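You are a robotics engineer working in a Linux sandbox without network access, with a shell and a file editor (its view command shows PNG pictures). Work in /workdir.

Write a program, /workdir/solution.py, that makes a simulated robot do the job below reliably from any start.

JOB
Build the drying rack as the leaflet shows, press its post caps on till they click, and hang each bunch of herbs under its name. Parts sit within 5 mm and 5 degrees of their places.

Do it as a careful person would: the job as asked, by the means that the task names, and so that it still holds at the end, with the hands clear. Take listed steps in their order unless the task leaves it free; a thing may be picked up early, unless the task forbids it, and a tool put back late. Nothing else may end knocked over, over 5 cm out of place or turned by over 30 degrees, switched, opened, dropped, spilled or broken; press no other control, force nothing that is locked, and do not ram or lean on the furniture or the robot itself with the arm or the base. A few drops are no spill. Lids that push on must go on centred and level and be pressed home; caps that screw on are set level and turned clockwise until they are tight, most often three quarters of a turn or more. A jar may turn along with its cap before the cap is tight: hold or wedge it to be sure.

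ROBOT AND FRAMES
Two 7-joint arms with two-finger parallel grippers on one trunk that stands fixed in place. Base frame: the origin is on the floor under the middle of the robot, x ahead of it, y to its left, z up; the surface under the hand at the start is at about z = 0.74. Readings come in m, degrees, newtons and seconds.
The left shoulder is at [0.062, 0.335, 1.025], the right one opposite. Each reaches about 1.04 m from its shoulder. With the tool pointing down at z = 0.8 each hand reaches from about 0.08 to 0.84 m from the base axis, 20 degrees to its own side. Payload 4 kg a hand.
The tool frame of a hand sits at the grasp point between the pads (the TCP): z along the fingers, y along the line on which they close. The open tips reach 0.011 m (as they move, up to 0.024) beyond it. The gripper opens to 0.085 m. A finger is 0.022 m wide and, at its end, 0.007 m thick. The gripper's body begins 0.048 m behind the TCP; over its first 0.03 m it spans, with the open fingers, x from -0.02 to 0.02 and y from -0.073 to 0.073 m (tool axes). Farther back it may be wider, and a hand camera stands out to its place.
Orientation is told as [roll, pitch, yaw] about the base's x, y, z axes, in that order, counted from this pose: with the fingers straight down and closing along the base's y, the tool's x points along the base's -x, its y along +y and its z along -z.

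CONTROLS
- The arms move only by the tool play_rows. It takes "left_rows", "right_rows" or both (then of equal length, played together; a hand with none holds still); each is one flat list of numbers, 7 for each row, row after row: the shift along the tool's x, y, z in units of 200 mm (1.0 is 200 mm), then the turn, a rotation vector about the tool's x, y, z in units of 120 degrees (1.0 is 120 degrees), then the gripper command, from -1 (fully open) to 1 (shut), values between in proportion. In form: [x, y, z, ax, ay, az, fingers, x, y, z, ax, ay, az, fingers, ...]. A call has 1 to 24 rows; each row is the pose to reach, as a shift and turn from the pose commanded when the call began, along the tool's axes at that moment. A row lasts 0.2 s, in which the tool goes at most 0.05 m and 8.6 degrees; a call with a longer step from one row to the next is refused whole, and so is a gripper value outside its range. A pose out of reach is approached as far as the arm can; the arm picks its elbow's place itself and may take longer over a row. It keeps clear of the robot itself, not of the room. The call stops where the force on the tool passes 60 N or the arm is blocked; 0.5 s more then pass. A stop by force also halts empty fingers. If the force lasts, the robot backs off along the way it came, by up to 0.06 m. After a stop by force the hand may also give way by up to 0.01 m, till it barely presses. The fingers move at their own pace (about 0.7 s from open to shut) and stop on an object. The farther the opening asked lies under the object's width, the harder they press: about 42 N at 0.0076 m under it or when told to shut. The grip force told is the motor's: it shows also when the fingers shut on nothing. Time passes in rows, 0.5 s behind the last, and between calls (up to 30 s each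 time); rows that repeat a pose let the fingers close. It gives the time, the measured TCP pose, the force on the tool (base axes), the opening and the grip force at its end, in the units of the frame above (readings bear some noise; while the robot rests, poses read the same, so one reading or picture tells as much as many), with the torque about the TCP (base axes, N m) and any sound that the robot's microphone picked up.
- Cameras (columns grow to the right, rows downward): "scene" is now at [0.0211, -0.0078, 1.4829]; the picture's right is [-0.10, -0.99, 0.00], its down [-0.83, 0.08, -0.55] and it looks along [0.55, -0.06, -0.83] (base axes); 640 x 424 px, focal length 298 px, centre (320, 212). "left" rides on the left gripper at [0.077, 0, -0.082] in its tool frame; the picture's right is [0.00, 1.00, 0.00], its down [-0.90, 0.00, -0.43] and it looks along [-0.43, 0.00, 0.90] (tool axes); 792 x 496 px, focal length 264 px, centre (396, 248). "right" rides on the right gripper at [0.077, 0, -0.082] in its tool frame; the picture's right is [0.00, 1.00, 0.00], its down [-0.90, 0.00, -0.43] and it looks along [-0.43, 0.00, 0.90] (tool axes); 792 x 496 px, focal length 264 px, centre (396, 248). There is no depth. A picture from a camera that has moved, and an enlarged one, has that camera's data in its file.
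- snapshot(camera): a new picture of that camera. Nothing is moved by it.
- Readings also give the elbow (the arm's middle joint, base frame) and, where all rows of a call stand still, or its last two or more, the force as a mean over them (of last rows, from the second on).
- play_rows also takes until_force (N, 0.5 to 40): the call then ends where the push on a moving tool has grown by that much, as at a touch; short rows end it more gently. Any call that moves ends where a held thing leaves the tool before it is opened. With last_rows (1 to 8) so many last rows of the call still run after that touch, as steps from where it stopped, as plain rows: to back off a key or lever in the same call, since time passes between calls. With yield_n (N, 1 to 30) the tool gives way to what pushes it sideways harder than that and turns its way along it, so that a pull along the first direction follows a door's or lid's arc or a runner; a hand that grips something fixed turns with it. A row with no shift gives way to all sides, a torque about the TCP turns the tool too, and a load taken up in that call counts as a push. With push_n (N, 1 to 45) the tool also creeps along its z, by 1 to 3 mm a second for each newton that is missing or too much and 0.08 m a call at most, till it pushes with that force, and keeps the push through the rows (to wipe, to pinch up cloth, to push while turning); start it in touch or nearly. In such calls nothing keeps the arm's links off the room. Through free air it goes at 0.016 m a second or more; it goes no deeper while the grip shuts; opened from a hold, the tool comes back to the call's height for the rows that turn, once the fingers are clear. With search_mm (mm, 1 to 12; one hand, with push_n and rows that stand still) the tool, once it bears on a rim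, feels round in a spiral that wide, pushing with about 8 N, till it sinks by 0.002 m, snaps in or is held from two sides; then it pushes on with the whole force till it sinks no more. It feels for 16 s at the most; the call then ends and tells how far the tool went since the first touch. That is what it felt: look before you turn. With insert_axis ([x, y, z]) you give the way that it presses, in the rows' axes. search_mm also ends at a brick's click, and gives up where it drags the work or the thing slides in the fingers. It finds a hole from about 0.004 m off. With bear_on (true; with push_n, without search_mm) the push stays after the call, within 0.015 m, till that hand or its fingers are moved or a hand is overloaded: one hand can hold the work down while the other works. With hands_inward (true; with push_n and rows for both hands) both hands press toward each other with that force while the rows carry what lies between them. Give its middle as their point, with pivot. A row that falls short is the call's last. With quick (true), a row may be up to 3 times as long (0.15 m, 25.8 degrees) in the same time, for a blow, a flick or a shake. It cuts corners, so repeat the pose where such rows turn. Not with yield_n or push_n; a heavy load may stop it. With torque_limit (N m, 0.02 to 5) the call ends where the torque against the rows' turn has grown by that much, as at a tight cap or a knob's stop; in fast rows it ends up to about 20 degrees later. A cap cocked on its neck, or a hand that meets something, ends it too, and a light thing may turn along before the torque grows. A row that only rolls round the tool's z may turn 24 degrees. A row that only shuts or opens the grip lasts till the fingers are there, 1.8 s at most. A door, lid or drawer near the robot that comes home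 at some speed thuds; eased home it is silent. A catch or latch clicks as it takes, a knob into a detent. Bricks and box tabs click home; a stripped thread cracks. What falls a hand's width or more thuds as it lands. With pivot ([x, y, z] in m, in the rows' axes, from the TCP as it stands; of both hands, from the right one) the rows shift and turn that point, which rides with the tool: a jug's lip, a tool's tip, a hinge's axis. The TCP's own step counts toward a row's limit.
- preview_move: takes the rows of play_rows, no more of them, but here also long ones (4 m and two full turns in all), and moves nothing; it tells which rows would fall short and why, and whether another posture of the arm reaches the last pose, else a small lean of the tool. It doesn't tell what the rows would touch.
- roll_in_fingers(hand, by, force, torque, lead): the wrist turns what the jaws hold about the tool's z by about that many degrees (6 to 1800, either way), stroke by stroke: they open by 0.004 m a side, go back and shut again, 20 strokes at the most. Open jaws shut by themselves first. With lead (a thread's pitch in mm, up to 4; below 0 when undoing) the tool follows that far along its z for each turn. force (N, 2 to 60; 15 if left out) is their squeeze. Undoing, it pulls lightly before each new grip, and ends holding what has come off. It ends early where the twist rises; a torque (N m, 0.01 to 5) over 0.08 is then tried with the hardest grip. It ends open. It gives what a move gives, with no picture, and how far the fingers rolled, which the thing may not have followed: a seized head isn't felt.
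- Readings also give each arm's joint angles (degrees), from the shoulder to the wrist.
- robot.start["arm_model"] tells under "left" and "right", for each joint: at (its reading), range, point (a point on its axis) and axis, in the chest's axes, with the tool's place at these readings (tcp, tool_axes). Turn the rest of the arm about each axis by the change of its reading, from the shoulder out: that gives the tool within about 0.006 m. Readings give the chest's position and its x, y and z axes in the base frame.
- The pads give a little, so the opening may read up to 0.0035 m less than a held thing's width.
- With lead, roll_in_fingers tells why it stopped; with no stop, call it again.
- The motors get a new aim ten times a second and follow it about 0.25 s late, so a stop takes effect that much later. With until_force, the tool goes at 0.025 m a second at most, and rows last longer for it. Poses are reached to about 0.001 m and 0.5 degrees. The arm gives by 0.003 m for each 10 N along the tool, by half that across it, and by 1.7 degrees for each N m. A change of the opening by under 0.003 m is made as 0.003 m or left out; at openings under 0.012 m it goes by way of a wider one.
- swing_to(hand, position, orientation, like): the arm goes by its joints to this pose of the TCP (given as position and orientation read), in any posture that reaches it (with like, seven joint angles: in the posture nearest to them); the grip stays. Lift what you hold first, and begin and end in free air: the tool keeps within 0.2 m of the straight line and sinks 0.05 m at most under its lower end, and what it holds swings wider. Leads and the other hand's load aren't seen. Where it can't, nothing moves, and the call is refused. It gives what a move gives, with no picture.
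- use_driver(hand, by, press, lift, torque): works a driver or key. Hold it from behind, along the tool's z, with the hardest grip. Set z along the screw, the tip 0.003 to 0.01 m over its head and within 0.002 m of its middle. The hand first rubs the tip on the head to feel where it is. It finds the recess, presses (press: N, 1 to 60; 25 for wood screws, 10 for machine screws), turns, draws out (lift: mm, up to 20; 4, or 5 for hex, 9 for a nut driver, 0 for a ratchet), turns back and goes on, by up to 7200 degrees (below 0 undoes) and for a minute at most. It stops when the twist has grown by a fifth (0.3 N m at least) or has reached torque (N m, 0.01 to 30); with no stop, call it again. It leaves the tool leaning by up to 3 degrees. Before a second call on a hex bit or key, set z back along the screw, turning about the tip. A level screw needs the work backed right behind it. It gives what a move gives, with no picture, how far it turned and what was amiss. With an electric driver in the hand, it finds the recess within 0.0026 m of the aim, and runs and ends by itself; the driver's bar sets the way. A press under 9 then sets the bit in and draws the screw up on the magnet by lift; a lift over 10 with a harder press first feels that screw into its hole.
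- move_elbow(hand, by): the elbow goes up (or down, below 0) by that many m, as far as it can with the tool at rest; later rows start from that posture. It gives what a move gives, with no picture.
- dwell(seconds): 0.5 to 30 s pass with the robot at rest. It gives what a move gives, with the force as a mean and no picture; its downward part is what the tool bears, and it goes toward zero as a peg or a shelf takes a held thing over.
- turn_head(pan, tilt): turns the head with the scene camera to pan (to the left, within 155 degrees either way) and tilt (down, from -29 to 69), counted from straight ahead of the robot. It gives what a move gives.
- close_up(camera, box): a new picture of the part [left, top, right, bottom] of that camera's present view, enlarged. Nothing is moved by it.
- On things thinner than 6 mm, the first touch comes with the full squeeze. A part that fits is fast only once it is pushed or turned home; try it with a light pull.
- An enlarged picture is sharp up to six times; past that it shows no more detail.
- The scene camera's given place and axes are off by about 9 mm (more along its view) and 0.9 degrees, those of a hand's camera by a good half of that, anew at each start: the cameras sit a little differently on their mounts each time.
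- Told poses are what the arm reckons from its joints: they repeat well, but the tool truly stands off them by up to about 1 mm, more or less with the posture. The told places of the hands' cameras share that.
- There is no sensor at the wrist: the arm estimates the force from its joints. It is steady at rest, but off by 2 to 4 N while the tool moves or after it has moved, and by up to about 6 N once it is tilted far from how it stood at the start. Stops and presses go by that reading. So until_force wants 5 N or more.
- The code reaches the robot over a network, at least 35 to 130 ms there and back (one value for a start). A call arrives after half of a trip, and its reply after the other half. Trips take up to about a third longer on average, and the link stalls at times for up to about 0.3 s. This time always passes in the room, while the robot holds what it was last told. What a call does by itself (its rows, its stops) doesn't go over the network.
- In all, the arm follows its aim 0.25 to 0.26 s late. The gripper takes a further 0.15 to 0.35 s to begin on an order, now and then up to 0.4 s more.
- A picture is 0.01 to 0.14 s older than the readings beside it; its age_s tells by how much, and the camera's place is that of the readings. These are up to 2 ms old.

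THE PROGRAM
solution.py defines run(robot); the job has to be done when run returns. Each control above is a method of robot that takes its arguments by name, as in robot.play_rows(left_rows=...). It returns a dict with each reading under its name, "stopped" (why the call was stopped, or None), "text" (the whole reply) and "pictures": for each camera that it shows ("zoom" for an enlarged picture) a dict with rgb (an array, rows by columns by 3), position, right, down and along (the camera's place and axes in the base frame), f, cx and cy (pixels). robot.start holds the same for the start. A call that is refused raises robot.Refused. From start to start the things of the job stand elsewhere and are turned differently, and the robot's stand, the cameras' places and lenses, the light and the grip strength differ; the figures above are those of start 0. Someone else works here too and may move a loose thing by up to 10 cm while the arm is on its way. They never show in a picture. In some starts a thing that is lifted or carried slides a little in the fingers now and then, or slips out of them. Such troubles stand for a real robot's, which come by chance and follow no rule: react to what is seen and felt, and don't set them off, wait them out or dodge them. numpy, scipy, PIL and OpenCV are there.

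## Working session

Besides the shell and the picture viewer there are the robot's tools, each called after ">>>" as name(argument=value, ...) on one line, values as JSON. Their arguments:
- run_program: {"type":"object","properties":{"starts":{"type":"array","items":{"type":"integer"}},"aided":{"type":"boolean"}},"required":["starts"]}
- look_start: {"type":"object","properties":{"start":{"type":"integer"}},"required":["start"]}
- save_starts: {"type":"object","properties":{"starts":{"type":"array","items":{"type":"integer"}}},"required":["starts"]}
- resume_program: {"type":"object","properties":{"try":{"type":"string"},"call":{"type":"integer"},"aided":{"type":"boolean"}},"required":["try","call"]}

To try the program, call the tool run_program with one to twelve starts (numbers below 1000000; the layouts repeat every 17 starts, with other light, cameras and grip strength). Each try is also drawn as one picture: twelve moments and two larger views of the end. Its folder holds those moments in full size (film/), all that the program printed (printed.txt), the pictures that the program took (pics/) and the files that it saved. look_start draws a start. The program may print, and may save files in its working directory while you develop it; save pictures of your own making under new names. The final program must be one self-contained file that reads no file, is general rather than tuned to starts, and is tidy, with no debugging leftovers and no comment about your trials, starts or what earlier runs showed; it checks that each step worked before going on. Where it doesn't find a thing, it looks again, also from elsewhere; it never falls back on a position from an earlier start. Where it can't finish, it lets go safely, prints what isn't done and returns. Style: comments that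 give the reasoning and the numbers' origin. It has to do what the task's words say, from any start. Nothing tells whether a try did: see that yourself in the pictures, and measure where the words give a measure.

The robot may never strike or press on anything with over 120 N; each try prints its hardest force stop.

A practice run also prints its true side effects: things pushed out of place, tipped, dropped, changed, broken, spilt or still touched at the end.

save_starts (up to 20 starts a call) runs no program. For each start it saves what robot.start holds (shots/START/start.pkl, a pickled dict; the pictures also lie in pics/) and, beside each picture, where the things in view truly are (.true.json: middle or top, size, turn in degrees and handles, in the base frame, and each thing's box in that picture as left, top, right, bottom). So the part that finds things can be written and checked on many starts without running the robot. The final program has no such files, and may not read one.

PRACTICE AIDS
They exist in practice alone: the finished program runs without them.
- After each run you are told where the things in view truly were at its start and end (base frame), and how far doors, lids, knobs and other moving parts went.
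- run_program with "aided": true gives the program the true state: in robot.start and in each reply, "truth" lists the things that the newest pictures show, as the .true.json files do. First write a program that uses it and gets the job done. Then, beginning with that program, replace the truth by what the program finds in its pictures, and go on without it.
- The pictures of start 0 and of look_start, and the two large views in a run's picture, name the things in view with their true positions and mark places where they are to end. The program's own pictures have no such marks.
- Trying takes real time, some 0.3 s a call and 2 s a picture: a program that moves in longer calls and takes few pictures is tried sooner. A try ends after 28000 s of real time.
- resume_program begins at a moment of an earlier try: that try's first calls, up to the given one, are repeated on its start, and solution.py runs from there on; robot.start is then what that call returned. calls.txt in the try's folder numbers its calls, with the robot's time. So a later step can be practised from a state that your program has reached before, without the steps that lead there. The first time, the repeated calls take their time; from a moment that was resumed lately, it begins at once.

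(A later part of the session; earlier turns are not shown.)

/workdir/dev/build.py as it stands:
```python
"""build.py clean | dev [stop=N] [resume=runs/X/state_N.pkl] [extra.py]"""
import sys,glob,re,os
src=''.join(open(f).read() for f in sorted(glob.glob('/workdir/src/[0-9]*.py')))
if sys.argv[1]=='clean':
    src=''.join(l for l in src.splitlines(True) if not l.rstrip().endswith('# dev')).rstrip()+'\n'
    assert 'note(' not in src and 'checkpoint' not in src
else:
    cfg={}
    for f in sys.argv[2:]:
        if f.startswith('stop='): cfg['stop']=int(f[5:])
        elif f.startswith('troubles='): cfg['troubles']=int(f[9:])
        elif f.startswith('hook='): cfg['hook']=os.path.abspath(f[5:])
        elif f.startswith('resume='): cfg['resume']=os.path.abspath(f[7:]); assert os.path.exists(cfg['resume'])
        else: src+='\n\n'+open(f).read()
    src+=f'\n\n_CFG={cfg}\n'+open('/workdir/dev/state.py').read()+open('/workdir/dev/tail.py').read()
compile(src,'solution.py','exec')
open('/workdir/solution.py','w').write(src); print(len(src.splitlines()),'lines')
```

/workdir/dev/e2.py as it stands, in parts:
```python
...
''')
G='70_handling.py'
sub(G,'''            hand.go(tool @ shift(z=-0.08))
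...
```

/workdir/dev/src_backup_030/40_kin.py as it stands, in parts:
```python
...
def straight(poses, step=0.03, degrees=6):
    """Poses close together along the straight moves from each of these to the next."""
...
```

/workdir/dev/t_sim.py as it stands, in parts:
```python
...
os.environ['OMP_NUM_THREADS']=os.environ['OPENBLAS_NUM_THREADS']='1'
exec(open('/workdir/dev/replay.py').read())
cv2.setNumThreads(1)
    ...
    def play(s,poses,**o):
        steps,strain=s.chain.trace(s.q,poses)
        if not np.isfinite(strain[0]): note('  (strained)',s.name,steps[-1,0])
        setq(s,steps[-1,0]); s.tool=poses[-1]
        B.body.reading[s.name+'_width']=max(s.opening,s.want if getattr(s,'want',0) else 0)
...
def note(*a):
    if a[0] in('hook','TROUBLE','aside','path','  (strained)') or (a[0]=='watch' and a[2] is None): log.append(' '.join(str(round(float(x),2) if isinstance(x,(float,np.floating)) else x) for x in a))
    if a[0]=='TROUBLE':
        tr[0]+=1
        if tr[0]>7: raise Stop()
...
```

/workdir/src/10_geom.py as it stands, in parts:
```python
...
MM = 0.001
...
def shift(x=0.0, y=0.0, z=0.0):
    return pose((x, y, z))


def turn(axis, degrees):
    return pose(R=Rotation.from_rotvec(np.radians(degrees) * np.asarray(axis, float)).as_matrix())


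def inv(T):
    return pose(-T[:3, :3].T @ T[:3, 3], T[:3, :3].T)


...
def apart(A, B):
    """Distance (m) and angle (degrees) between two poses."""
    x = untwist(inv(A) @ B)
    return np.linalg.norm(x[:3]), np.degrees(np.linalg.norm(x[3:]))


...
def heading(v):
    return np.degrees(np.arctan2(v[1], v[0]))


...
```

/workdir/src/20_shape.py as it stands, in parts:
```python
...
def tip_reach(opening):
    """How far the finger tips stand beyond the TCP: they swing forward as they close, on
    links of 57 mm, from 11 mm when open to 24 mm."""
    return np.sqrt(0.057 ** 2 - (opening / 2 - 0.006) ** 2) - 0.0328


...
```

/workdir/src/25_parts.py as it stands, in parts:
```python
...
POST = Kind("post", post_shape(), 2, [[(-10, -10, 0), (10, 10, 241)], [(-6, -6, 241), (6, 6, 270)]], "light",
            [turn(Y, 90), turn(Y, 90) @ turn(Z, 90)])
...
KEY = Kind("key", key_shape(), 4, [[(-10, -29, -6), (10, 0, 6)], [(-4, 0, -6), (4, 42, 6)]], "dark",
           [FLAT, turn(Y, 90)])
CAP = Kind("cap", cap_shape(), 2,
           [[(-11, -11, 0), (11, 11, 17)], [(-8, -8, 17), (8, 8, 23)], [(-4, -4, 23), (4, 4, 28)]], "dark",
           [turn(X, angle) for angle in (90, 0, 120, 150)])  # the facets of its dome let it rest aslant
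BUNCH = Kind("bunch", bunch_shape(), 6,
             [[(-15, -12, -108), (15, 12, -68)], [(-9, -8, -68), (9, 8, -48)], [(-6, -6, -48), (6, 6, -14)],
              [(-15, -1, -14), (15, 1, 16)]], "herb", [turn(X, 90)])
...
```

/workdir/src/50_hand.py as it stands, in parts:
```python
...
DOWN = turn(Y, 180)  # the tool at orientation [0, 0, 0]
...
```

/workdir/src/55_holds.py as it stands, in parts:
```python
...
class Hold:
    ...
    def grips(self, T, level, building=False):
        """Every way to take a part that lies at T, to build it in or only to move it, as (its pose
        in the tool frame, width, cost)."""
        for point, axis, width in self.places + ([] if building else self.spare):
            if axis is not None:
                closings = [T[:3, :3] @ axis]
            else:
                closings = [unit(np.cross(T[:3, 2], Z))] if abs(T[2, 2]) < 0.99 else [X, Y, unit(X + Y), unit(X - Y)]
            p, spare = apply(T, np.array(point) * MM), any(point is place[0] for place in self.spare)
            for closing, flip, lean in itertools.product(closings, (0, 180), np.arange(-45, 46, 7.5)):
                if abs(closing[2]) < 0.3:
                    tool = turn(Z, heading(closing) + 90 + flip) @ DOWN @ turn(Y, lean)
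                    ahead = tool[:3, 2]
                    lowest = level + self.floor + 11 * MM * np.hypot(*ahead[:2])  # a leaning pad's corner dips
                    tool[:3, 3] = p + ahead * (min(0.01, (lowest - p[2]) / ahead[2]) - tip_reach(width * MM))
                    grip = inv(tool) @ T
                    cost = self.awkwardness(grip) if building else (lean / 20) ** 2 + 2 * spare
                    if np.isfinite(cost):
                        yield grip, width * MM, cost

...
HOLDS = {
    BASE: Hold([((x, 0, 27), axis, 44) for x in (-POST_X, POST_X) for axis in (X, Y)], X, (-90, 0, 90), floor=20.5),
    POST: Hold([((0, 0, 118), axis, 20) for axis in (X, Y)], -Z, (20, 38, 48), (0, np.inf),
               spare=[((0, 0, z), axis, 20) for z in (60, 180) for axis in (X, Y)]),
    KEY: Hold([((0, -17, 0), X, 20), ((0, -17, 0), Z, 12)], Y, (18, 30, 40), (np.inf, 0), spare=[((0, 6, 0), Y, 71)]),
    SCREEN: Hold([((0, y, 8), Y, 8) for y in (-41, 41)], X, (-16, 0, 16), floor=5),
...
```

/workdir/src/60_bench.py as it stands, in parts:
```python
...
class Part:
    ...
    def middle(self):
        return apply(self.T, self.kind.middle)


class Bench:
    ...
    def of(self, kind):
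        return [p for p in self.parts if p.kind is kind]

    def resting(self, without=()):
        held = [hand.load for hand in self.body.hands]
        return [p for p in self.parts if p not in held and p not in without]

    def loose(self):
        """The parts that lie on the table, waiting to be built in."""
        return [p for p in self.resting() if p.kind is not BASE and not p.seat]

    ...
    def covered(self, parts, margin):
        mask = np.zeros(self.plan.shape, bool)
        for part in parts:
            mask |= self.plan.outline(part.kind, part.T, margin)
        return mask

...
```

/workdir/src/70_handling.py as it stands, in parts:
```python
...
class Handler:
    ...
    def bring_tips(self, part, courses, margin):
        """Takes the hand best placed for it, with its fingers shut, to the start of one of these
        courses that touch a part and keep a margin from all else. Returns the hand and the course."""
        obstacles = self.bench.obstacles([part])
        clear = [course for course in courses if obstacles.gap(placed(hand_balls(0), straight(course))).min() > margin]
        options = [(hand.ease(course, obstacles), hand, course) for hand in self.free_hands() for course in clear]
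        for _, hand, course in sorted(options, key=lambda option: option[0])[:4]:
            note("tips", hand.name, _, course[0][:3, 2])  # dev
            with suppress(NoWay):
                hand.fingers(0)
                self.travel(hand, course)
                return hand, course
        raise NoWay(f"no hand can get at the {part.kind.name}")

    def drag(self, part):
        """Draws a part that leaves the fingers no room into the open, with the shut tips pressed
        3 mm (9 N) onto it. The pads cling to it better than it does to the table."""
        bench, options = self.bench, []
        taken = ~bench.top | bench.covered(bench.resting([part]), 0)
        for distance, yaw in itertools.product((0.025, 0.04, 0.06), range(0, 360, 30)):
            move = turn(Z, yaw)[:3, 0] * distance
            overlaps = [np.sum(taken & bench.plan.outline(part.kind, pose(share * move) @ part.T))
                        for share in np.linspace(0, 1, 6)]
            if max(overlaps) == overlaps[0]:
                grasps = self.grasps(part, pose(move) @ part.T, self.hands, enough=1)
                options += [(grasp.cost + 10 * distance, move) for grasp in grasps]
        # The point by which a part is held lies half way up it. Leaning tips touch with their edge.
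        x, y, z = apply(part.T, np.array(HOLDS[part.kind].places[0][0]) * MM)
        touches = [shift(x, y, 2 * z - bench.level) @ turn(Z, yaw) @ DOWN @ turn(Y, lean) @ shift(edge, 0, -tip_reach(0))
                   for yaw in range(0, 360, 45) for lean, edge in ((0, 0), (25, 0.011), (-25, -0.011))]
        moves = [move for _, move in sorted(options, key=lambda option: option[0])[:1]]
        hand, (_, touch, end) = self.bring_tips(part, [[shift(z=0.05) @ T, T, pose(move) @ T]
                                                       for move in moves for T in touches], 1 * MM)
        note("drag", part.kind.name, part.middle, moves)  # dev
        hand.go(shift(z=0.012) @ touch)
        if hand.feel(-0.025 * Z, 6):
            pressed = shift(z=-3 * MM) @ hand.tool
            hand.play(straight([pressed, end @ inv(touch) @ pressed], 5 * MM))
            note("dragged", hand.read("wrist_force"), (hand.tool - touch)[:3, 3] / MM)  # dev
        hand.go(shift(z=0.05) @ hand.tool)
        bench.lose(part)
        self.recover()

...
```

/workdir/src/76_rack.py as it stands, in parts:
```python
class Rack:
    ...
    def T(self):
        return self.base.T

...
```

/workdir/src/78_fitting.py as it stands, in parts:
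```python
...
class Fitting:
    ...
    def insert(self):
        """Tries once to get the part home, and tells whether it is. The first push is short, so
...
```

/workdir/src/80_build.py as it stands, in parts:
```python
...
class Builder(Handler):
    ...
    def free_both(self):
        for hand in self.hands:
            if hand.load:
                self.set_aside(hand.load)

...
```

```bash
cd /workdir; python3 - <<'EOF'
import sys
sys.path.insert(0,'/workdir/dev'); from ed import sub, cut
sub('70_handling.py','''            pressed = shift(z=-3 * MM) @ hand.tool
            hand.play(straight([pressed, end @ inv(touch) @ pressed], 5 * MM))
''','''            hand.play([hand.tool] * 2 + straight([hand.tool, end @ inv(touch) @ hand.tool], 3 * MM), push_n=6)
''')
sub('70_handling.py','''with the shut tips pressed
        3 mm (9 N) onto it. The pads''','''with the shut tips bearing
        lightly on it. The pads''')
sub('70_handling.py','''        for _, hand, course in sorted(options, key=lambda option: option[0])[:4]:
            note("tips"''','''        for _, hand, course in sorted((o for o in options if np.isfinite(o[0])), key=lambda o: o[0])[:4]:
            note("tips"''')
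EOF
cat > dev/hook2.py <<'EOF'
b.free_both()
for kind,y in ((BUNCH,-0.258),(BUNCH,-0.396),(BUNCH,-0.43),(CAP,0),(CAP,1),(KEY,-0.52),(POST,-0.06),(BUNCH,-0.258)):
    part=min([p for p in b.bench.loose() if p.kind is kind],key=lambda p:abs(p.middle[1]-y)); T0=part.T; m0=part.middle
    try: b.drag(part)
    except Trouble as t: note('hook',t); continue
    p=min(b.bench.of(kind),key=lambda p:np.linalg.norm(p.middle-m0))
    note('hook',kind.name,'moved',(p.middle-m0)/MM,apart(T0,p.T)[1])
EOF
python3 dev/build.py dev troubles=3 stop=1 resume=runs/033_start120/state_28.pkl hook=dev/hook2.py; HOOK=dev/hook2.py python3 dev/t_sim.py runs/033_start120/state_28.pkl | head -20
```

```text
2804 lines
== runs/033_start120/state_28.pkl OK 27 s
   aside post 4 4.73 [ 0.35 -0.1   0.75]
   hook bunch moved [0. 0. 0.] 0.0
   hook bunch moved [0. 0. 0.] 0.0
   hook bunch moved [0. 0. 0.] 0.0
   hook cap moved [0. 0. 0.] 0.0
   hook cap moved [0. 0. 0.] 0.0
   hook key moved [0. 0. 0.] 0.0
   hook post moved [0. 0. 0.] 0.0
   hook bunch moved [0. 0. 0.] 0.0
```

>>> resume_program(try="033_start120", call=28)

```text
start 120: the program ran to its end; ended at 357 s after 120 calls; force stops 1, the hardest at 60 N; side effects: none; picture: runs/035_start120/film.png
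truly, at the start (base frame, m): rack base middle [0.574, -0.055, 0.757], turned -98.0 degrees; rack post middle [0.28, -0.065, 0.75], turned 92.0 degrees; drying screen middle [0.418, 0.188, 0.748], turned 0.0 degrees; wooden key middle [0.343, -0.523, 0.746], turned -57.0 degrees; wooden key middle [0.601, -0.583, 0.746], turned -46.0 degrees; rack post middle [0.339, -0.03, 0.75], turned 83.0 degrees; drying screen middle [0.453, 0.351, 0.748], turned -3.0 degrees; wooden key middle [0.527, -0.503, 0.746], turned 166.0 degrees; wooden key middle [0.647, -0.469, 0.746], turned -157.0 degrees; lavender bunch middle [0.532, -0.322, 0.752], turned -84.0 degrees; marigold bunch middle [0.354, -0.268, 0.752], turned -88.0 degrees; mint bunch middle [0.552, -0.396, 0.752], turned -87.0 degrees; rose bunch middle [0.374, -0.429, 0.752], turned -57.0 degrees; chamomile bunch middle [0.495, -0.258, 0.752], turned -93.0 degrees; cornflower bunch middle [0.34, -0.337, 0.752], turned -92.0 degrees; peg rail middle [0.424, -0.048, 0.749], turned -94.0 degrees
truly, at the end (base frame, m): rack base middle [0.574, -0.055, 0.757], turned -98.0 degrees; rack post middle [0.279, -0.042, 0.75], turned 92.0 degrees; drying screen middle [0.418, 0.188, 0.748], turned 0.0 degrees; wooden key middle [0.353, -0.541, 0.746], turned -56.0 degrees; wooden key middle [0.601, -0.583, 0.746], turned -46.0 degrees; rack post middle [0.593, 0.079, 0.879], turned -98.0 degrees; drying screen middle [0.453, 0.351, 0.748], turned -3.0 degrees; wooden key middle [0.647, -0.469, 0.746], turned -157.0 degrees; lavender bunch middle [0.532, -0.322, 0.752], turned -84.0 degrees; marigold bunch middle [0.353, -0.267, 0.752], turned -87.0 degrees; mint bunch middle [0.542, -0.413, 0.752], turned -91.0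 degrees; rose bunch middle [0.377, -0.433, 0.752], turned -61.0 degrees; chamomile bunch middle [0.481, -0.241, 0.752], turned -89.0 degrees; cornflower bunch middle [0.34, -0.337, 0.752], turned -92.0 degrees; peg rail middle [0.424, -0.048, 0.749], turned -94.0 degrees; post cap middle [0.582, 0.494, 0.751], turned 174.0 degrees
real 217 cpu 42 calls 120 {'t': 356.6, 'pics': 24, 'base': 28}
```

```bash
cd /workdir; grep -E 'hook|drag|TROUBLE|REPLY|REFUSED' runs/035_start120/notes.txt | sed -E 's/ +/ /g; s/\[ /[/g' | cut -c1-260
```

```text
[38 118s] drag bunch [0.5 -0.26 0.75] [array([-0.01, 0.02, 0. ])]
[41 126s] dragged [2.6 -2.7 6.1] [-9.6 19.09 -7.2 ]
[45 132s] hook bunch moved [-13.63 17.74 0.47] 4.33
[47 139s] drag bunch [0.55 -0.4 0.75] [array([-0.01, -0.02, 0. ])]
[50 147s] REPLY stopped in row 11 (right hand): the force on the tool passed its limit at 60 N (the readings are from after the stop); the commanded pose is now the measured one
[50 147s] dragged [0.6 1.4 0. ] [-6.1 -12.08 -7.14]
[54 153s] hook bunch moved [-11.45 -16.22 -0.01] 4.36
[56 160s] drag bunch [0.38 -0.43 0.75] [array([0.02, -0.01, 0. ])]
[59 168s] dragged [0.2 0.4 0.4] [22.16 -11.44 -8.71]
[63 173s] hook bunch moved [1.85 -3.62 1.31] 3.16
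[66 185s] drag cap [0.77 0.13 0.75] [array([-0.02, 0.01, 0. ])]
[69 193s] dragged [0.2 0.4 1.4] [-19.67 13.27 -5.24]
[73 198s] hook cap moved [0.81 1.7 0.4 ] 8.46
[75 208s] drag cap [0.59 0.49 0.75] [array([-0.02, -0.01, 0. ])]
[78 215s] dragged [-1. 0.8 5.5] [-20.82 -12.97 1.93]
[82 221s] hook cap moved [-12.74 3.33 0.48] 7.21
[85 235s] drag key [0.34 -0.52 0.74] [array([0.01, -0.02, 0. ])]
[88 242s] dragged [-2.1 6.7 11.7] [10.03 -18.09 1.53]
[92 248s] hook key moved [9.87 -17.8 0.42] 0.19
[94 258s] drag post [0.28 -0.07 0.75] [array([0. , 0.03, 0. ])]
[97 265s] dragged [0.5 -1.1 5.2] [-0.62 24.6 0.57]
[101 271s] hook post moved [0.35 23.71 0.39] 0.06
[103 278s] drag bunch [0.35 -0.27 0.75] [array([0.01, -0.02, 0. ])]
[106 287s] dragged [0.9 -0.1 1.5] [12.43 -22.55 -14.54]
[110 292s] hook bunch moved [0.26 0.28 0.25] 2.1
```

```bash
cd /workdir; python3 - <<'EOF'
import sys
sys.path.insert(0,'/workdir/dev'); from ed import sub, cut
cut('70_handling.py','''        bench, options = self.bench, []
        taken''','''            overlaps = [''','''        bench, options = self.bench, []
        point, closing, _ = HOLDS[part.kind].places[0]
        taken = ~bench.top | bench.covered(bench.resting([part]), 0)
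        yaws = range(0, 360, 180 if closing is None else 30)  # a round part would roll unless drawn along its axis
        for distance, yaw in itertools.product((0.025, 0.04, 0.06), yaws):
            move = turn(Z, heading(part.T[:, 2]) + yaw)[:3, 0] * distance
''')
sub('70_handling.py','np.array(HOLDS[part.kind].places[0][0]) * MM','np.array(point) * MM')
sub('70_handling.py','''            hand.play([hand.tool] * 2 + straight([hand.tool, end @ inv(touch) @ hand.tool], 3 * MM), push_n=6)
''','''            hand.play(straight([hand.tool, end @ inv(touch) @ hand.tool], 3 * MM), push_n=6, until_force=20)
''')
sub('70_handling.py','''        touches = [shift(x, y, 2 * z - bench.level) @ turn(Z, yaw) @ DOWN @ turn(Y, lean) @ shift(edge, 0, -tip_reach(0))
''','''        top = shift(x, y, 2 * z - bench.level) @ turn(Z, heading(part.T[:, 2]))
        touches = [top @ turn(Z, yaw) @ DOWN @ turn(Y, lean) @ shift(edge, 0, -tip_reach(0))
''')
sub('70_handling.py','for yaw in range(0, 360, 45) for lean, edge','for yaw in range(0, 360, 90) for lean, edge')
EOF
python3 dev/build.py dev troubles=3 stop=1 resume=runs/033_start120/state_28.pkl hook=dev/hook2.py; HOOK=dev/hook2.py python3 dev/t_sim.py runs/033_start120/state_28.pkl | head -20
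```

```text
2807 lines
== runs/033_start120/state_28.pkl OK 21 s
   aside post 4 4.73 [ 0.35 -0.1   0.75]
   hook bunch moved [0. 0. 0.] 0.0
   hook bunch moved [0. 0. 0.] 0.0
   hook bunch moved [0. 0. 0.] 0.0
   hook cap moved [0. 0. 0.] 0.0
   hook cap moved [0. 0. 0.] 0.0
   hook key moved [0. 0. 0.] 0.0
   hook post moved [0. 0. 0.] 0.0
   hook bunch moved [0. 0. 0.] 0.0
```

>>> resume_program(try="033_start120", call=28)

```text
start 120: the program ran to its end; ended at 319 s after 112 calls; force stops 0; side effects: none; picture: runs/036_start120/film.png
truly, at the start (base frame, m): rack base middle [0.574, -0.055, 0.757], turned -98.0 degrees; rack post middle [0.28, -0.065, 0.75], turned 92.0 degrees; drying screen middle [0.418, 0.188, 0.748], turned 0.0 degrees; wooden key middle [0.343, -0.523, 0.746], turned -57.0 degrees; wooden key middle [0.601, -0.583, 0.746], turned -46.0 degrees; rack post middle [0.339, -0.03, 0.75], turned 83.0 degrees; drying screen middle [0.453, 0.351, 0.748], turned -3.0 degrees; wooden key middle [0.527, -0.503, 0.746], turned 166.0 degrees; wooden key middle [0.647, -0.469, 0.746], turned -157.0 degrees; lavender bunch middle [0.532, -0.322, 0.752], turned -84.0 degrees; marigold bunch middle [0.354, -0.268, 0.752], turned -88.0 degrees; mint bunch middle [0.552, -0.396, 0.752], turned -87.0 degrees; rose bunch middle [0.374, -0.429, 0.752], turned -57.0 degrees; chamomile bunch middle [0.495, -0.258, 0.752], turned -93.0 degrees; cornflower bunch middle [0.34, -0.337, 0.752], turned -92.0 degrees; peg rail middle [0.424, -0.048, 0.749], turned -94.0 degrees
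truly, at the end (base frame, m): rack base middle [0.574, -0.055, 0.757], turned -98.0 degrees; rack post middle [0.279, -0.042, 0.75], turned 92.0 degrees; drying screen middle [0.418, 0.188, 0.748], turned 0.0 degrees; wooden key middle [0.352, -0.539, 0.746], turned -56.0 degrees; wooden key middle [0.601, -0.583, 0.746], turned -46.0 degrees; rack post middle [0.593, 0.079, 0.879], turned 81.0 degrees; drying screen middle [0.453, 0.351, 0.748], turned -3.0 degrees; wooden key middle [0.527, -0.503, 0.746], turned 166.0 degrees; wooden key middle [0.647, -0.469, 0.746], turned -157.0 degrees; lavender bunch middle [0.532, -0.322, 0.752], turned -84.0 degrees; marigold bunch middle [0.354, -0.268, 0.752], turned -88.0 degrees; mint bunch middle [0.526, -0.398, 0.752], turned -87.0 degrees; rose bunch middle [0.374, -0.431, 0.752], turned -58.0 degrees; chamomile bunch middle [0.494, -0.258, 0.752], turned -95.0 degrees; cornflower bunch middle [0.34, -0.337, 0.752], turned -92.0 degrees; peg rail middle [0.424, -0.048, 0.749], turned -94.0 degrees
real 181 cpu 27 calls 112 {'t': 319.2, 'pics': 22, 'base': 28}
```

```bash
cd /workdir; grep -E 'hook|drag|TROUBLE|REPLY|REFUSED' runs/036_start120/notes.txt | cut -c1-220 | head -60; ls src; wc -l src/*
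```

```text
[38 116s] drag bunch [ 0.5  -0.26  0.75] [array([ 0.02, -0.  ,  0.  ])]
[41 124s] dragged [-0.5 -0.1  4. ] [ 24.5   -1.21 -11.5 ]
[45 130s] hook bunch moved [-1.02  0.13  0.3 ] 0.88
[47 135s] drag bunch [ 0.55 -0.4   0.75] [array([-0.02, -0.  ,  0.  ])]
[50 143s] dragged [2.4 0.3 5.3] [-22.6   -0.78  -7.94]
[54 148s] hook bunch moved [-26.98  -1.52   0.06] 1.0
[56 153s] drag bunch [ 0.38 -0.43  0.75] [array([0.02, 0.01, 0.  ])]
[59 161s] dragged [-0.5  0.6  3.1] [21.66 12.86 -9.01]
[63 166s] hook bunch moved [-0.52 -1.29  1.07] 0.85
[66 175s] drag cap [0.77 0.13 0.75] [array([-0.02,  0.01,  0.  ])]
[69 182s] dragged [-1.1  1.   1.1] [-19.49  10.62  -5.44]
[73 188s] hook cap moved [2.44 0.17 0.39] 3.39
[75 196s] drag cap [0.59 0.49 0.75] [array([-0.01, -0.02,  0.  ])]
[78 203s] dragged [1.5 0.3 5.1] [ -3.57 -24.43   2.29]
[82 208s] hook cap moved [6.38 3.37 0.46] 1.34
[85 220s] drag key [ 0.34 -0.52  0.74] [array([ 0.01, -0.02,  0.  ])]
[88 226s] dragged [-2.9  6.2 12.6] [ 10.63 -17.55   1.53]
[92 232s] hook key moved [  9.12 -15.71   0.44] 0.68
[94 240s] drag post [ 0.28 -0.07  0.75] [array([-0.  ,  0.02,  0.  ])]
[97 247s] dragged [-0.1 -1.8  6.3] [-0.22 24.36  0.48]
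[101 252s] hook post moved [ 0.12 23.62  0.47] 0.11
[103 259s] drag bunch [ 0.49 -0.26  0.75] [array([ 0.02, -0.  ,  0.  ])]
[106 267s] dragged [ 0.9  0.  -0.3] [ 25.53  -1.84 -13.76]
[110 273s] hook bunch moved [-0.57  0.01 -0.06] 0.21
10_geom.py
20_shape.py
25_parts.py
30_fit.py
35_find.py
40_kin.py
45_clear.py
50_hand.py
55_holds.py
60_bench.py
70_handling.py
75_site.py
76_rack.py
78_fitting.py
80_build.py
    94 src/10_geom.py
   123 src/20_shape.py
   178 src/25_parts.py
   231 src/30_fit.py
   268 src/35_find.py
   115 src/40_kin.py
    52 src/45_clear.py
   347 src/50_hand.py
   104 src/55_holds.py
   190 src/60_bench.py
   333 src/70_handling.py
    54 src/75_site.py
   101 src/76_rack.py
   204 src/78_fitting.py
   322 src/80_build.py
  2716 total
```

```bash
cd /workdir; cat src/70_handling.py
```

```text
# ---------------------------------------------------------------- looking about, taking and laying down

class Grasp:
    """A hand's way to take a part: grip is the part's pose in the tool frame, and opening how
    wide the fingers come down."""

    def __init__(self, hand, grip, width, opening, cost):
        self.hand, self.grip, self.width, self.opening, self.cost = hand, grip, width, opening, cost

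    def approach(self, T):
        tool = T @ inv(self.grip)
        return [tool @ shift(z=-0.08), tool]


class Handler:
    """Moves the hands about the table, and loose parts with them."""

    def __init__(self, robot):
        self.body = Body(robot)
        self.hands, self.bench, self.surveyed = self.body.hands, Bench(self.body), False

    def free_hands(self):
        return [hand for hand in self.hands if not hand.load]

    def park(self, hand, poses=()):
        """Takes a hand back beside its shoulder, or further out if the other is to pass near by."""
        T = hand.parks[any(np.linalg.norm((U - hand.parks[0])[:2, 3]) < 0.35 for U in poses)]
        if apart(hand.tool, T)[0] > 0.02:
            hand.travel([T], self.bench.obstacles(arm=hand.other))

    def travel(self, hand, poses):
        """Takes a hand to the first of some poses, with the other one out of its way."""
        try:
            self.park(hand.other, poses)
        except NoWay:
            self.park(hand)
            self.park(hand.other, poses)
        hand.travel(poses, self.bench.obstacles(arm=hand.other))

    # ---- looking

    def viewpoints(self, hand, target, directions, distance, obstacles):
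        """The best few poses from which a hand's camera looks at target along one of these
        directions, as (cost, hand, pose). Each direction comes with a cost of its own."""
        options = []
        for direction, cost in sorted(directions, key=lambda d: d[1]):
            if options and min(o[0] for o in options) < cost + 1.5:
                break
            right = unit(np.cross(direction, Z + 0.01 * X))
            eye = pose(target - distance * direction, np.array([right, np.cross(direction, right), direction]).T)
            for roll in (0, 90, 180, 270):
                # The target goes 10 degrees above the picture's middle, clear of the fingers.
                tool = eye @ turn(Z, roll) @ turn(X, -10) @ inv(hand.camera.on_tool)
                if obstacles.gap(placed(hand.bulk(OPEN), tool))[0] > 0.025:
                    options.append((cost + hand.ease([tool], obstacles), hand, tool))
        return [option for option in options if np.isfinite(option[0])]

    def point_camera(self, viewpoints, alone=False):
        """Goes to the best viewpoint that a way leads to. Returns the camera, or None."""
        for _, hand, tool in sorted(viewpoints, key=lambda option: option[0])[:4]:
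            try:
                if alone:
                    self.travel(hand, [tool])
                else:
                    hand.travel([tool], self.bench.obstacles(arm=hand.other))
            except NoWay:
                continue
            if not hand.load and hand.width < OPEN - 0.005:
                hand.fingers(OPEN)
            return hand.camera
        return None

    def visit(self, target, directions, distance):
        """Brings a hand's camera, a free one's if there is one, to look at target along one of these
        directions, the earlier the better. Returns the camera, or None if no hand can."""
        ranked = [(direction, 0.4 * rank) for rank, direction in enumerate(unit(directions))]
        options = [option for hand in self.free_hands() or self.hands
                   for option in self.viewpoints(hand, target, ranked, distance, self.bench.obstacles())]
        return self.point_camera(options, alone=True)

    def overlook(self, point, distance=0.33):
        """A view from above of the table about a point, or None."""
        target, out = np.r_[point[:2], self.bench.level], unit(np.r_[point[:2], 0])
        camera = self.visit(target, [lean * out - Z for lean in (0, 0.3, 0.6, 1.0)], distance)
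        return camera and camera.look()

    def survey(self):
        """Finds the table and the kit. Each hand looks twice, turned half round in between, which
        shows up how its camera sits on it."""
        bench = self.bench
        bench.parts.clear()
        self.body.call("turn_head", pan=0, tilt=50)
        lo, hi = bench.sketch(self.body.scene.look())
        views, turned = [], turn(Z, 180) @ DOWN @ turn(Y, 25)
        for ahead, aside, up, attitude in ((0.09, 0.28, 0.33, DOWN), (0.2, 0.25, 0.32, turned)):
            for hand in self.hands[::-1]:
                place = shift(lo[0] + ahead, (lo[1] + hi[1]) / 2 + aside * hand.side, TABLE + up)
                hand.travel([place @ attitude], bench.obstacles(arm=hand.other))
                views.append(hand.camera.look())
        bench.take_stock(views)
        self.recover(views)
        bench.furnish(views)
        self.surveyed = True

    def recover(self, views=()):
        """Looks for the parts that are missing, first where one was last and then all over the table."""
        bench = self.bench
        cells = bench.plan.point(np.argwhere(bench.top))
        lo, hi = cells.min(0), cells.max(0)
        points = [lo + (hi - lo) * (u, v, 0) for u in (0.2, 0.6) for v in (0.15, 0.5, 0.85)]
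        if bench.last_seen is not None:
            points = [bench.last_seen] + sorted(points, key=lambda p: np.linalg.norm(p - bench.last_seen))
        views = list(views)
        for point in points:
            if not bench.missing():
                return
            view = self.overlook(point)
            if view:
                views.append(view)
                bench.search(views[-3:], tumbled=True)
        if bench.missing():
            raise Trouble("not found: " + ", ".join(kind.name for kind in bench.missing()))

    # ---- taking

    def grasps(self, part, T, hands, onward=([],), building=False, slide=(), among=None, enough=4):
        """The best few ways to take a part that lies at T and to carry on with it: straight on
        through the poses slide, or after a free move through any one of the lists in onward.
        among are the obstacles about it, if other than the present ones."""
        obstacles, options = among or self.bench.obstacles([part]), []
        beyond = self.bench.obstacles([part] + [p for p in self.bench.parts if p.seat and part.kind is BASE])
        for grip, width, cost in HOLDS[part.kind].grips(T, self.bench.level, building):
            for slack in (6 * MM, 3 * MM):
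                grasp = Grasp(None, grip, width, width + 2 * slack, 0)
                gap = obstacles.gap(placed(hand_balls(grasp.opening), straight(grasp.approach(T), 0.01))).min()
                if gap > 3 * MM:
                    break
            if gap < 1 * MM:
                continue
            cost += 2 * max(0, 1 - gap / (8 * MM)) + (slack < 6 * MM) / 2
            before = grasp.approach(T) + [U @ inv(grip) for U in slide]
            for chain in onward:
                tools = [U @ inv(grip) for U in chain]
                loaded = tools or before[2:]
                if not loaded or beyond.gap(placed(hand_balls(width + 6 * MM), straight(loaded, 0.01))).min() > 1 * MM:
                    stretches = [hand.chain.stretch(before + tools) for hand in hands]
                    options += [(cost + 20 * max(0, stretch - 0.85), hand, grasp, before, tools, cost)
                                for hand, stretch in zip(hands, stretches) if stretch < 0.99]
        found, takes, failed = [], {}, part.tried if T is part.T else []
        for _, hand, grasp, before, tools, cost in sorted(options, key=lambda option: option[0]):
            if (hand, grasp) not in takes:
                takes[hand, grasp] = hand.ways(before, obstacles)
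            first, strain = takes[hand, grasp]
            if len(first):
                second, more = hand.ways(tools, beyond) if tools else (first, strain)
                taking = strain + np.linalg.norm(first - hand.q, axis=1) / 300
                total = taking[:, None] + more + cdist(first, second) / 150
                if total.size:
                    # What has failed on this part before is tried last.
                    cost += sum(1.5 + 2 * (stride(grip, grasp.grip, 0.01, 5) < 1) for by, grip in failed if by is hand)
                    cost += 2 * building * part.balked.count(hand)
                    found.append(Grasp(hand, grasp.grip, grasp.width, grasp.opening, cost + total.min()))
            if len(found) >= enough * (1 + 2 * len(failed + part.balked)):
                break
        return sorted(found, key=lambda grasp: grasp.cost)

    def within_reach(self, part, without=(), also=()):
        """Whether a hand can take a part, without some others and with also some (boxes, pose) about it."""
        among = self.bench.obstacles([part, *without], also=also)
        return bool(self.grasps(part, part.T, self.hands, among=among, enough=1))

    def hemmed_in(self, mover, T):
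        """The parts that can be taken now, but no longer once mover lies at T."""
        return [p for p in self.bench.near(mover.kind, T, 0.04) if p is not mover
                and not self.within_reach(p, [mover], [(mover.kind.bulk, T)]) and self.within_reach(p)]

    def check(self, hand, part, felt=False):
        """Makes sure from a close picture that a part lies where it should."""
        corners = apply(part.T, part.kind.corners)
        if not self.bench.confirm(part, [hand.camera.look(np.vstack([corners - 0.015, corners + 0.015]))], felt):
            self.bench.lose(part)
            raise Trouble(f"the {part.kind.name} is not where it lay")

    def take(self, part, grasp, then=None):
        """Shuts the fingers on a part, with a look before and after. then are the tool's poses
        that are to follow; by default the part is lifted."""
        hand, name = grasp.hand, part.kind.name
        part.tried.append((hand, grasp.grip))
        approach = grasp.approach(part.T)
        self.travel(hand, approach + (then or [shift(z=0.05) @ approach[-1]]))
        hand.fingers(grasp.opening)
        self.check(hand, part)
        if stride(part.T @ inv(grasp.grip), approach[-1], 0.015, 15) > 1:
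            part.tried.pop()
            raise Trouble(f"the {name} does not lie as it seemed to")
        # The grip that was planned, but level and at the right height for the part as it now lies.
        grips = [grip for grip, _, _ in HOLDS[part.kind].grips(part.T, self.bench.level)]
        tool = part.T @ inv(min(grips, key=lambda grip: stride(grip, grasp.grip, 0.01, 10)))
        try:
            hand.follow([tool @ shift(z=-0.045), tool @ shift(z=-0.035)], 0.02)
            if hand.feel(tool[:3, 3] - hand.tool[:3, 3], 9, 3.5 * MM):
                raise Trouble(f"the fingers met something on their way to the {name}")
            hand.hone(tool, tolerance=0.6 * MM)
            hand.fingers(grasp.width - 8 * MM)  # that far under its width gives the full squeeze
            note("took", name, hand.width / MM, float(hand.read("finger_force")), hand.read("wrist_force"))  # dev
            if not -5 * MM < hand.width - grasp.width < 3 * MM:
                raise Trouble(f"the fingers missed the {name}")
            self.check(hand, part, felt=True)
        except Trouble:
            hand.fingers(max(grasp.opening, hand.width + 6 * MM) if hand.opening < grasp.opening else grasp.opening)
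            hand.go(tool @ shift(z=-0.08))
            if part in self.bench.parts:
                self.check(hand, part)
            raise
        hand.load, hand.grip, hand.gripped = part, inv(hand.tool) @ part.T, hand.width
        if then is None:
            hand.go(shift(z=0.05) @ hand.tool, 0.015)

    def bring_tips(self, part, courses, margin):
        """Takes the hand best placed for it, with its fingers shut, to the start of one of these
        courses that touch a part and keep a margin from all else. Returns the hand and the course."""
        obstacles = self.bench.obstacles([part])
        clear = [course for course in courses if obstacles.gap(placed(hand_balls(0), straight(course))).min() > margin]
        options = [(hand.ease(course, obstacles), hand, course) for hand in self.free_hands() for course in clear]
        for _, hand, course in sorted((o for o in options if np.isfinite(o[0])), key=lambda o: o[0])[:4]:
            note("tips", hand.name, _, course[0][:3, 2])  # dev
            with suppress(NoWay):
                hand.fingers(0)
                self.travel(hand, course)
                return hand, course
        raise NoWay(f"no hand can get at the {part.kind.name}")

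    def drag(self, part):
        """Draws a part that leaves the fingers no room into the open, with the shut tips bearing
        lightly on it. The pads cling to it better than it does to the table."""
        bench, options = self.bench, []
        point, closing, _ = HOLDS[part.kind].places[0]
        taken = ~bench.top | bench.covered(bench.resting([part]), 0)
        yaws = range(0, 360, 180 if closing is None else 30)  # a round part would roll unless drawn along its axis
        for distance, yaw in itertools.product((0.025, 0.04, 0.06), yaws):
            move = turn(Z, heading(part.T[:, 2]) + yaw)[:3, 0] * distance
            overlaps = [np.sum(taken & bench.plan.outline(part.kind, pose(share * move) @ part.T))
                        for share in np.linspace(0, 1, 6)]
            if max(overlaps) == overlaps[0]:
                grasps = self.grasps(part, pose(move) @ part.T, self.hands, enough=1)
                options += [(grasp.cost + 10 * distance, move) for grasp in grasps]
        # The point by which a part is held lies half way up it. Leaning tips touch with their edge.
        x, y, z = apply(part.T, np.array(point) * MM)
        top = shift(x, y, 2 * z - bench.level) @ turn(Z, heading(part.T[:, 2]))
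        touches = [top @ turn(Z, yaw) @ DOWN @ turn(Y, lean) @ shift(edge, 0, -tip_reach(0))
                   for yaw in range(0, 360, 90) for lean, edge in ((0, 0), (25, 0.011), (-25, -0.011))]
        moves = [move for _, move in sorted(options, key=lambda option: option[0])[:1]]
        hand, (_, touch, end) = self.bring_tips(part, [[shift(z=0.05) @ T, T, pose(move) @ T]
                                                       for move in moves for T in touches], 1 * MM)
        note("drag", part.kind.name, part.middle, moves)  # dev
        hand.go(shift(z=0.012) @ touch)
        if hand.feel(-0.025 * Z, 6):
            hand.play(straight([hand.tool, end @ inv(touch) @ hand.tool], 3 * MM), push_n=6, until_force=20)
            note("dragged", hand.read("wrist_force"), (hand.tool - touch)[:3, 3] / MM)  # dev
        hand.go(shift(z=0.05) @ hand.tool)
        bench.lose(part)
        self.recover()

    # ---- laying down

    def free_places(self, part, keep_off):
        """Poses in which a part can lie well clear of the others and of the cells keep_off,
        as it lies now or in its usual rest, those nearest to the robot's easy reach first."""
        bench, kind = self.bench, part.kind
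        taken = ~bench.top | bench.covered(bench.resting([part]), 0) | keep_off
        room = (distance_transform_edt(~taken) * bench.plan.cell).astype(np.float32)
        own, own_yaw = kind.lie(part.T)
        places, rests = [], [rest for rest in kind.rests if rest is own or rest is kind.rests[0]]
        for rest, yaw in itertools.product(rests, range(0, 360, 30)):
            T = turn(Z, own_yaw + yaw) @ rest
            least = cv2.erode(room, centred(kind, bench.plan.cell).outline(kind, T).astype(np.uint8))[::6, ::6]
            for index in np.argwhere(least > 12 * MM):
                p, cramped = bench.plan.point(6 * index, bench.level), max(0, 0.03 - least[tuple(index)])
                cost = np.linalg.norm((p - part.middle) * (1, 1, 0)) + abs(p[0] - 0.5) + 10 * cramped
                places.append((cost, pose(p) @ T))
        return [T for _, T in sorted(places, key=lambda place: place[0])]

    def put_down(self, hand, T):
        part = hand.load
        tool = T @ inv(hand.grip)
        self.travel(hand, [shift(z=0.05) @ tool, tool])
        if not hand.feel(-0.035 * Z, 9, 3.5 * MM):  # it may have slid lower in the fingers
            hand.feel(-0.0155 * Z, 6)
        hand.let_go()
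        part.T, part.tried, part.fittings = T, [], 0
        self.check(hand, part)

    def lay_aside(self, part, onward=([],), later=0, keep_off=False):
        """Moves a part to a free place from which it can be built in by way of onward (or just
        be taken again, if that has no poses) once that many of the rack's seats are filled.
        If a neighbour leaves the fingers no room, that one is moved instead, or else it is dragged."""
        bench = self.bench
        holder = next((hand for hand in self.hands if hand.load is part), None)
        if not holder and not self.within_reach(part):
            for other in bench.near(part.kind, part.T, 0.06):
                if other is not part and self.within_reach(part, [other]) and self.within_reach(other):
                    return self.lay_aside(other, keep_off=keep_off | bench.covered([part], 0.04))
            return self.drag(part)
        obstacles, among = bench.obstacles(), bench.obstacles([part], also=bench.reserved[:later])
        tried, best = [], (np.inf, None, None)
        for T in self.free_places(part, keep_off):
            if any(stride(T, U, 0.06, 20) < 1 for U in tried):
                continue
            tried.append(T)
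            down, grasp = [shift(z=0.05) @ T, T], None
            if holder:
                tools = [U @ inv(holder.grip) for U in down]
                clear = obstacles.gap(placed(hand_balls(holder.width + 0.01), tools)).min() > 4 * MM
                cost = holder.ease(tools, obstacles) if clear else np.inf
            else:
                grasp = next(iter(self.grasps(part, part.T, self.free_hands(), [down], enough=2)), None)
                cost = grasp.cost if grasp else np.inf
            if cost < best[0]:
                again = self.grasps(part, T, self.hands, onward, any(onward), among=among, enough=2)
                if again and cost + again[0].cost < best[0] and not self.hemmed_in(part, T):
                    best = cost + again[0].cost, T, grasp
            # Moves that cost about 2 each are easy ones; the longer the search, the less choosy.
            if best[0] < 4.5 + len(tried) / 15 or len(tried) > 200:
                break
        cost, T, grasp = best
        if T is None:
            raise NoWay(f"there is no place to lay the {part.kind.name} aside")
        note("aside", part.kind.name, len(tried), cost, apply(T, part.kind.middle))  # dev
        if grasp:
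            self.take(part, grasp)
        self.put_down(holder or grasp.hand, T)
```

```bash
cd /workdir; cp -r src dev/src_backup_036; python3 dev/build.py clean; awk 'length>120' solution.py; python3 dev/names.py; wc -l solution.py
```

```text
2683 lines
undefined set()
unused ['run']
unknown self attrs set()
unread attrs set()
2683 solution.py
```

```bash
cd /workdir; python3 dev/build.py dev troubles=12; head -3 dev/states.txt; (timeout 300 python3 dev/t_sim.py $(head -1 dev/states.txt) | tail -3)
```

```text
2807 lines
runs/023_start34/state_59.pkl
runs/025_start52/state_29.pkl
runs/023_start36/state_76.pkl
== runs/023_start34/state_59.pkl OK 25 s
   aside bunch 4 4.66 [ 0.49 -0.33  0.75]
```

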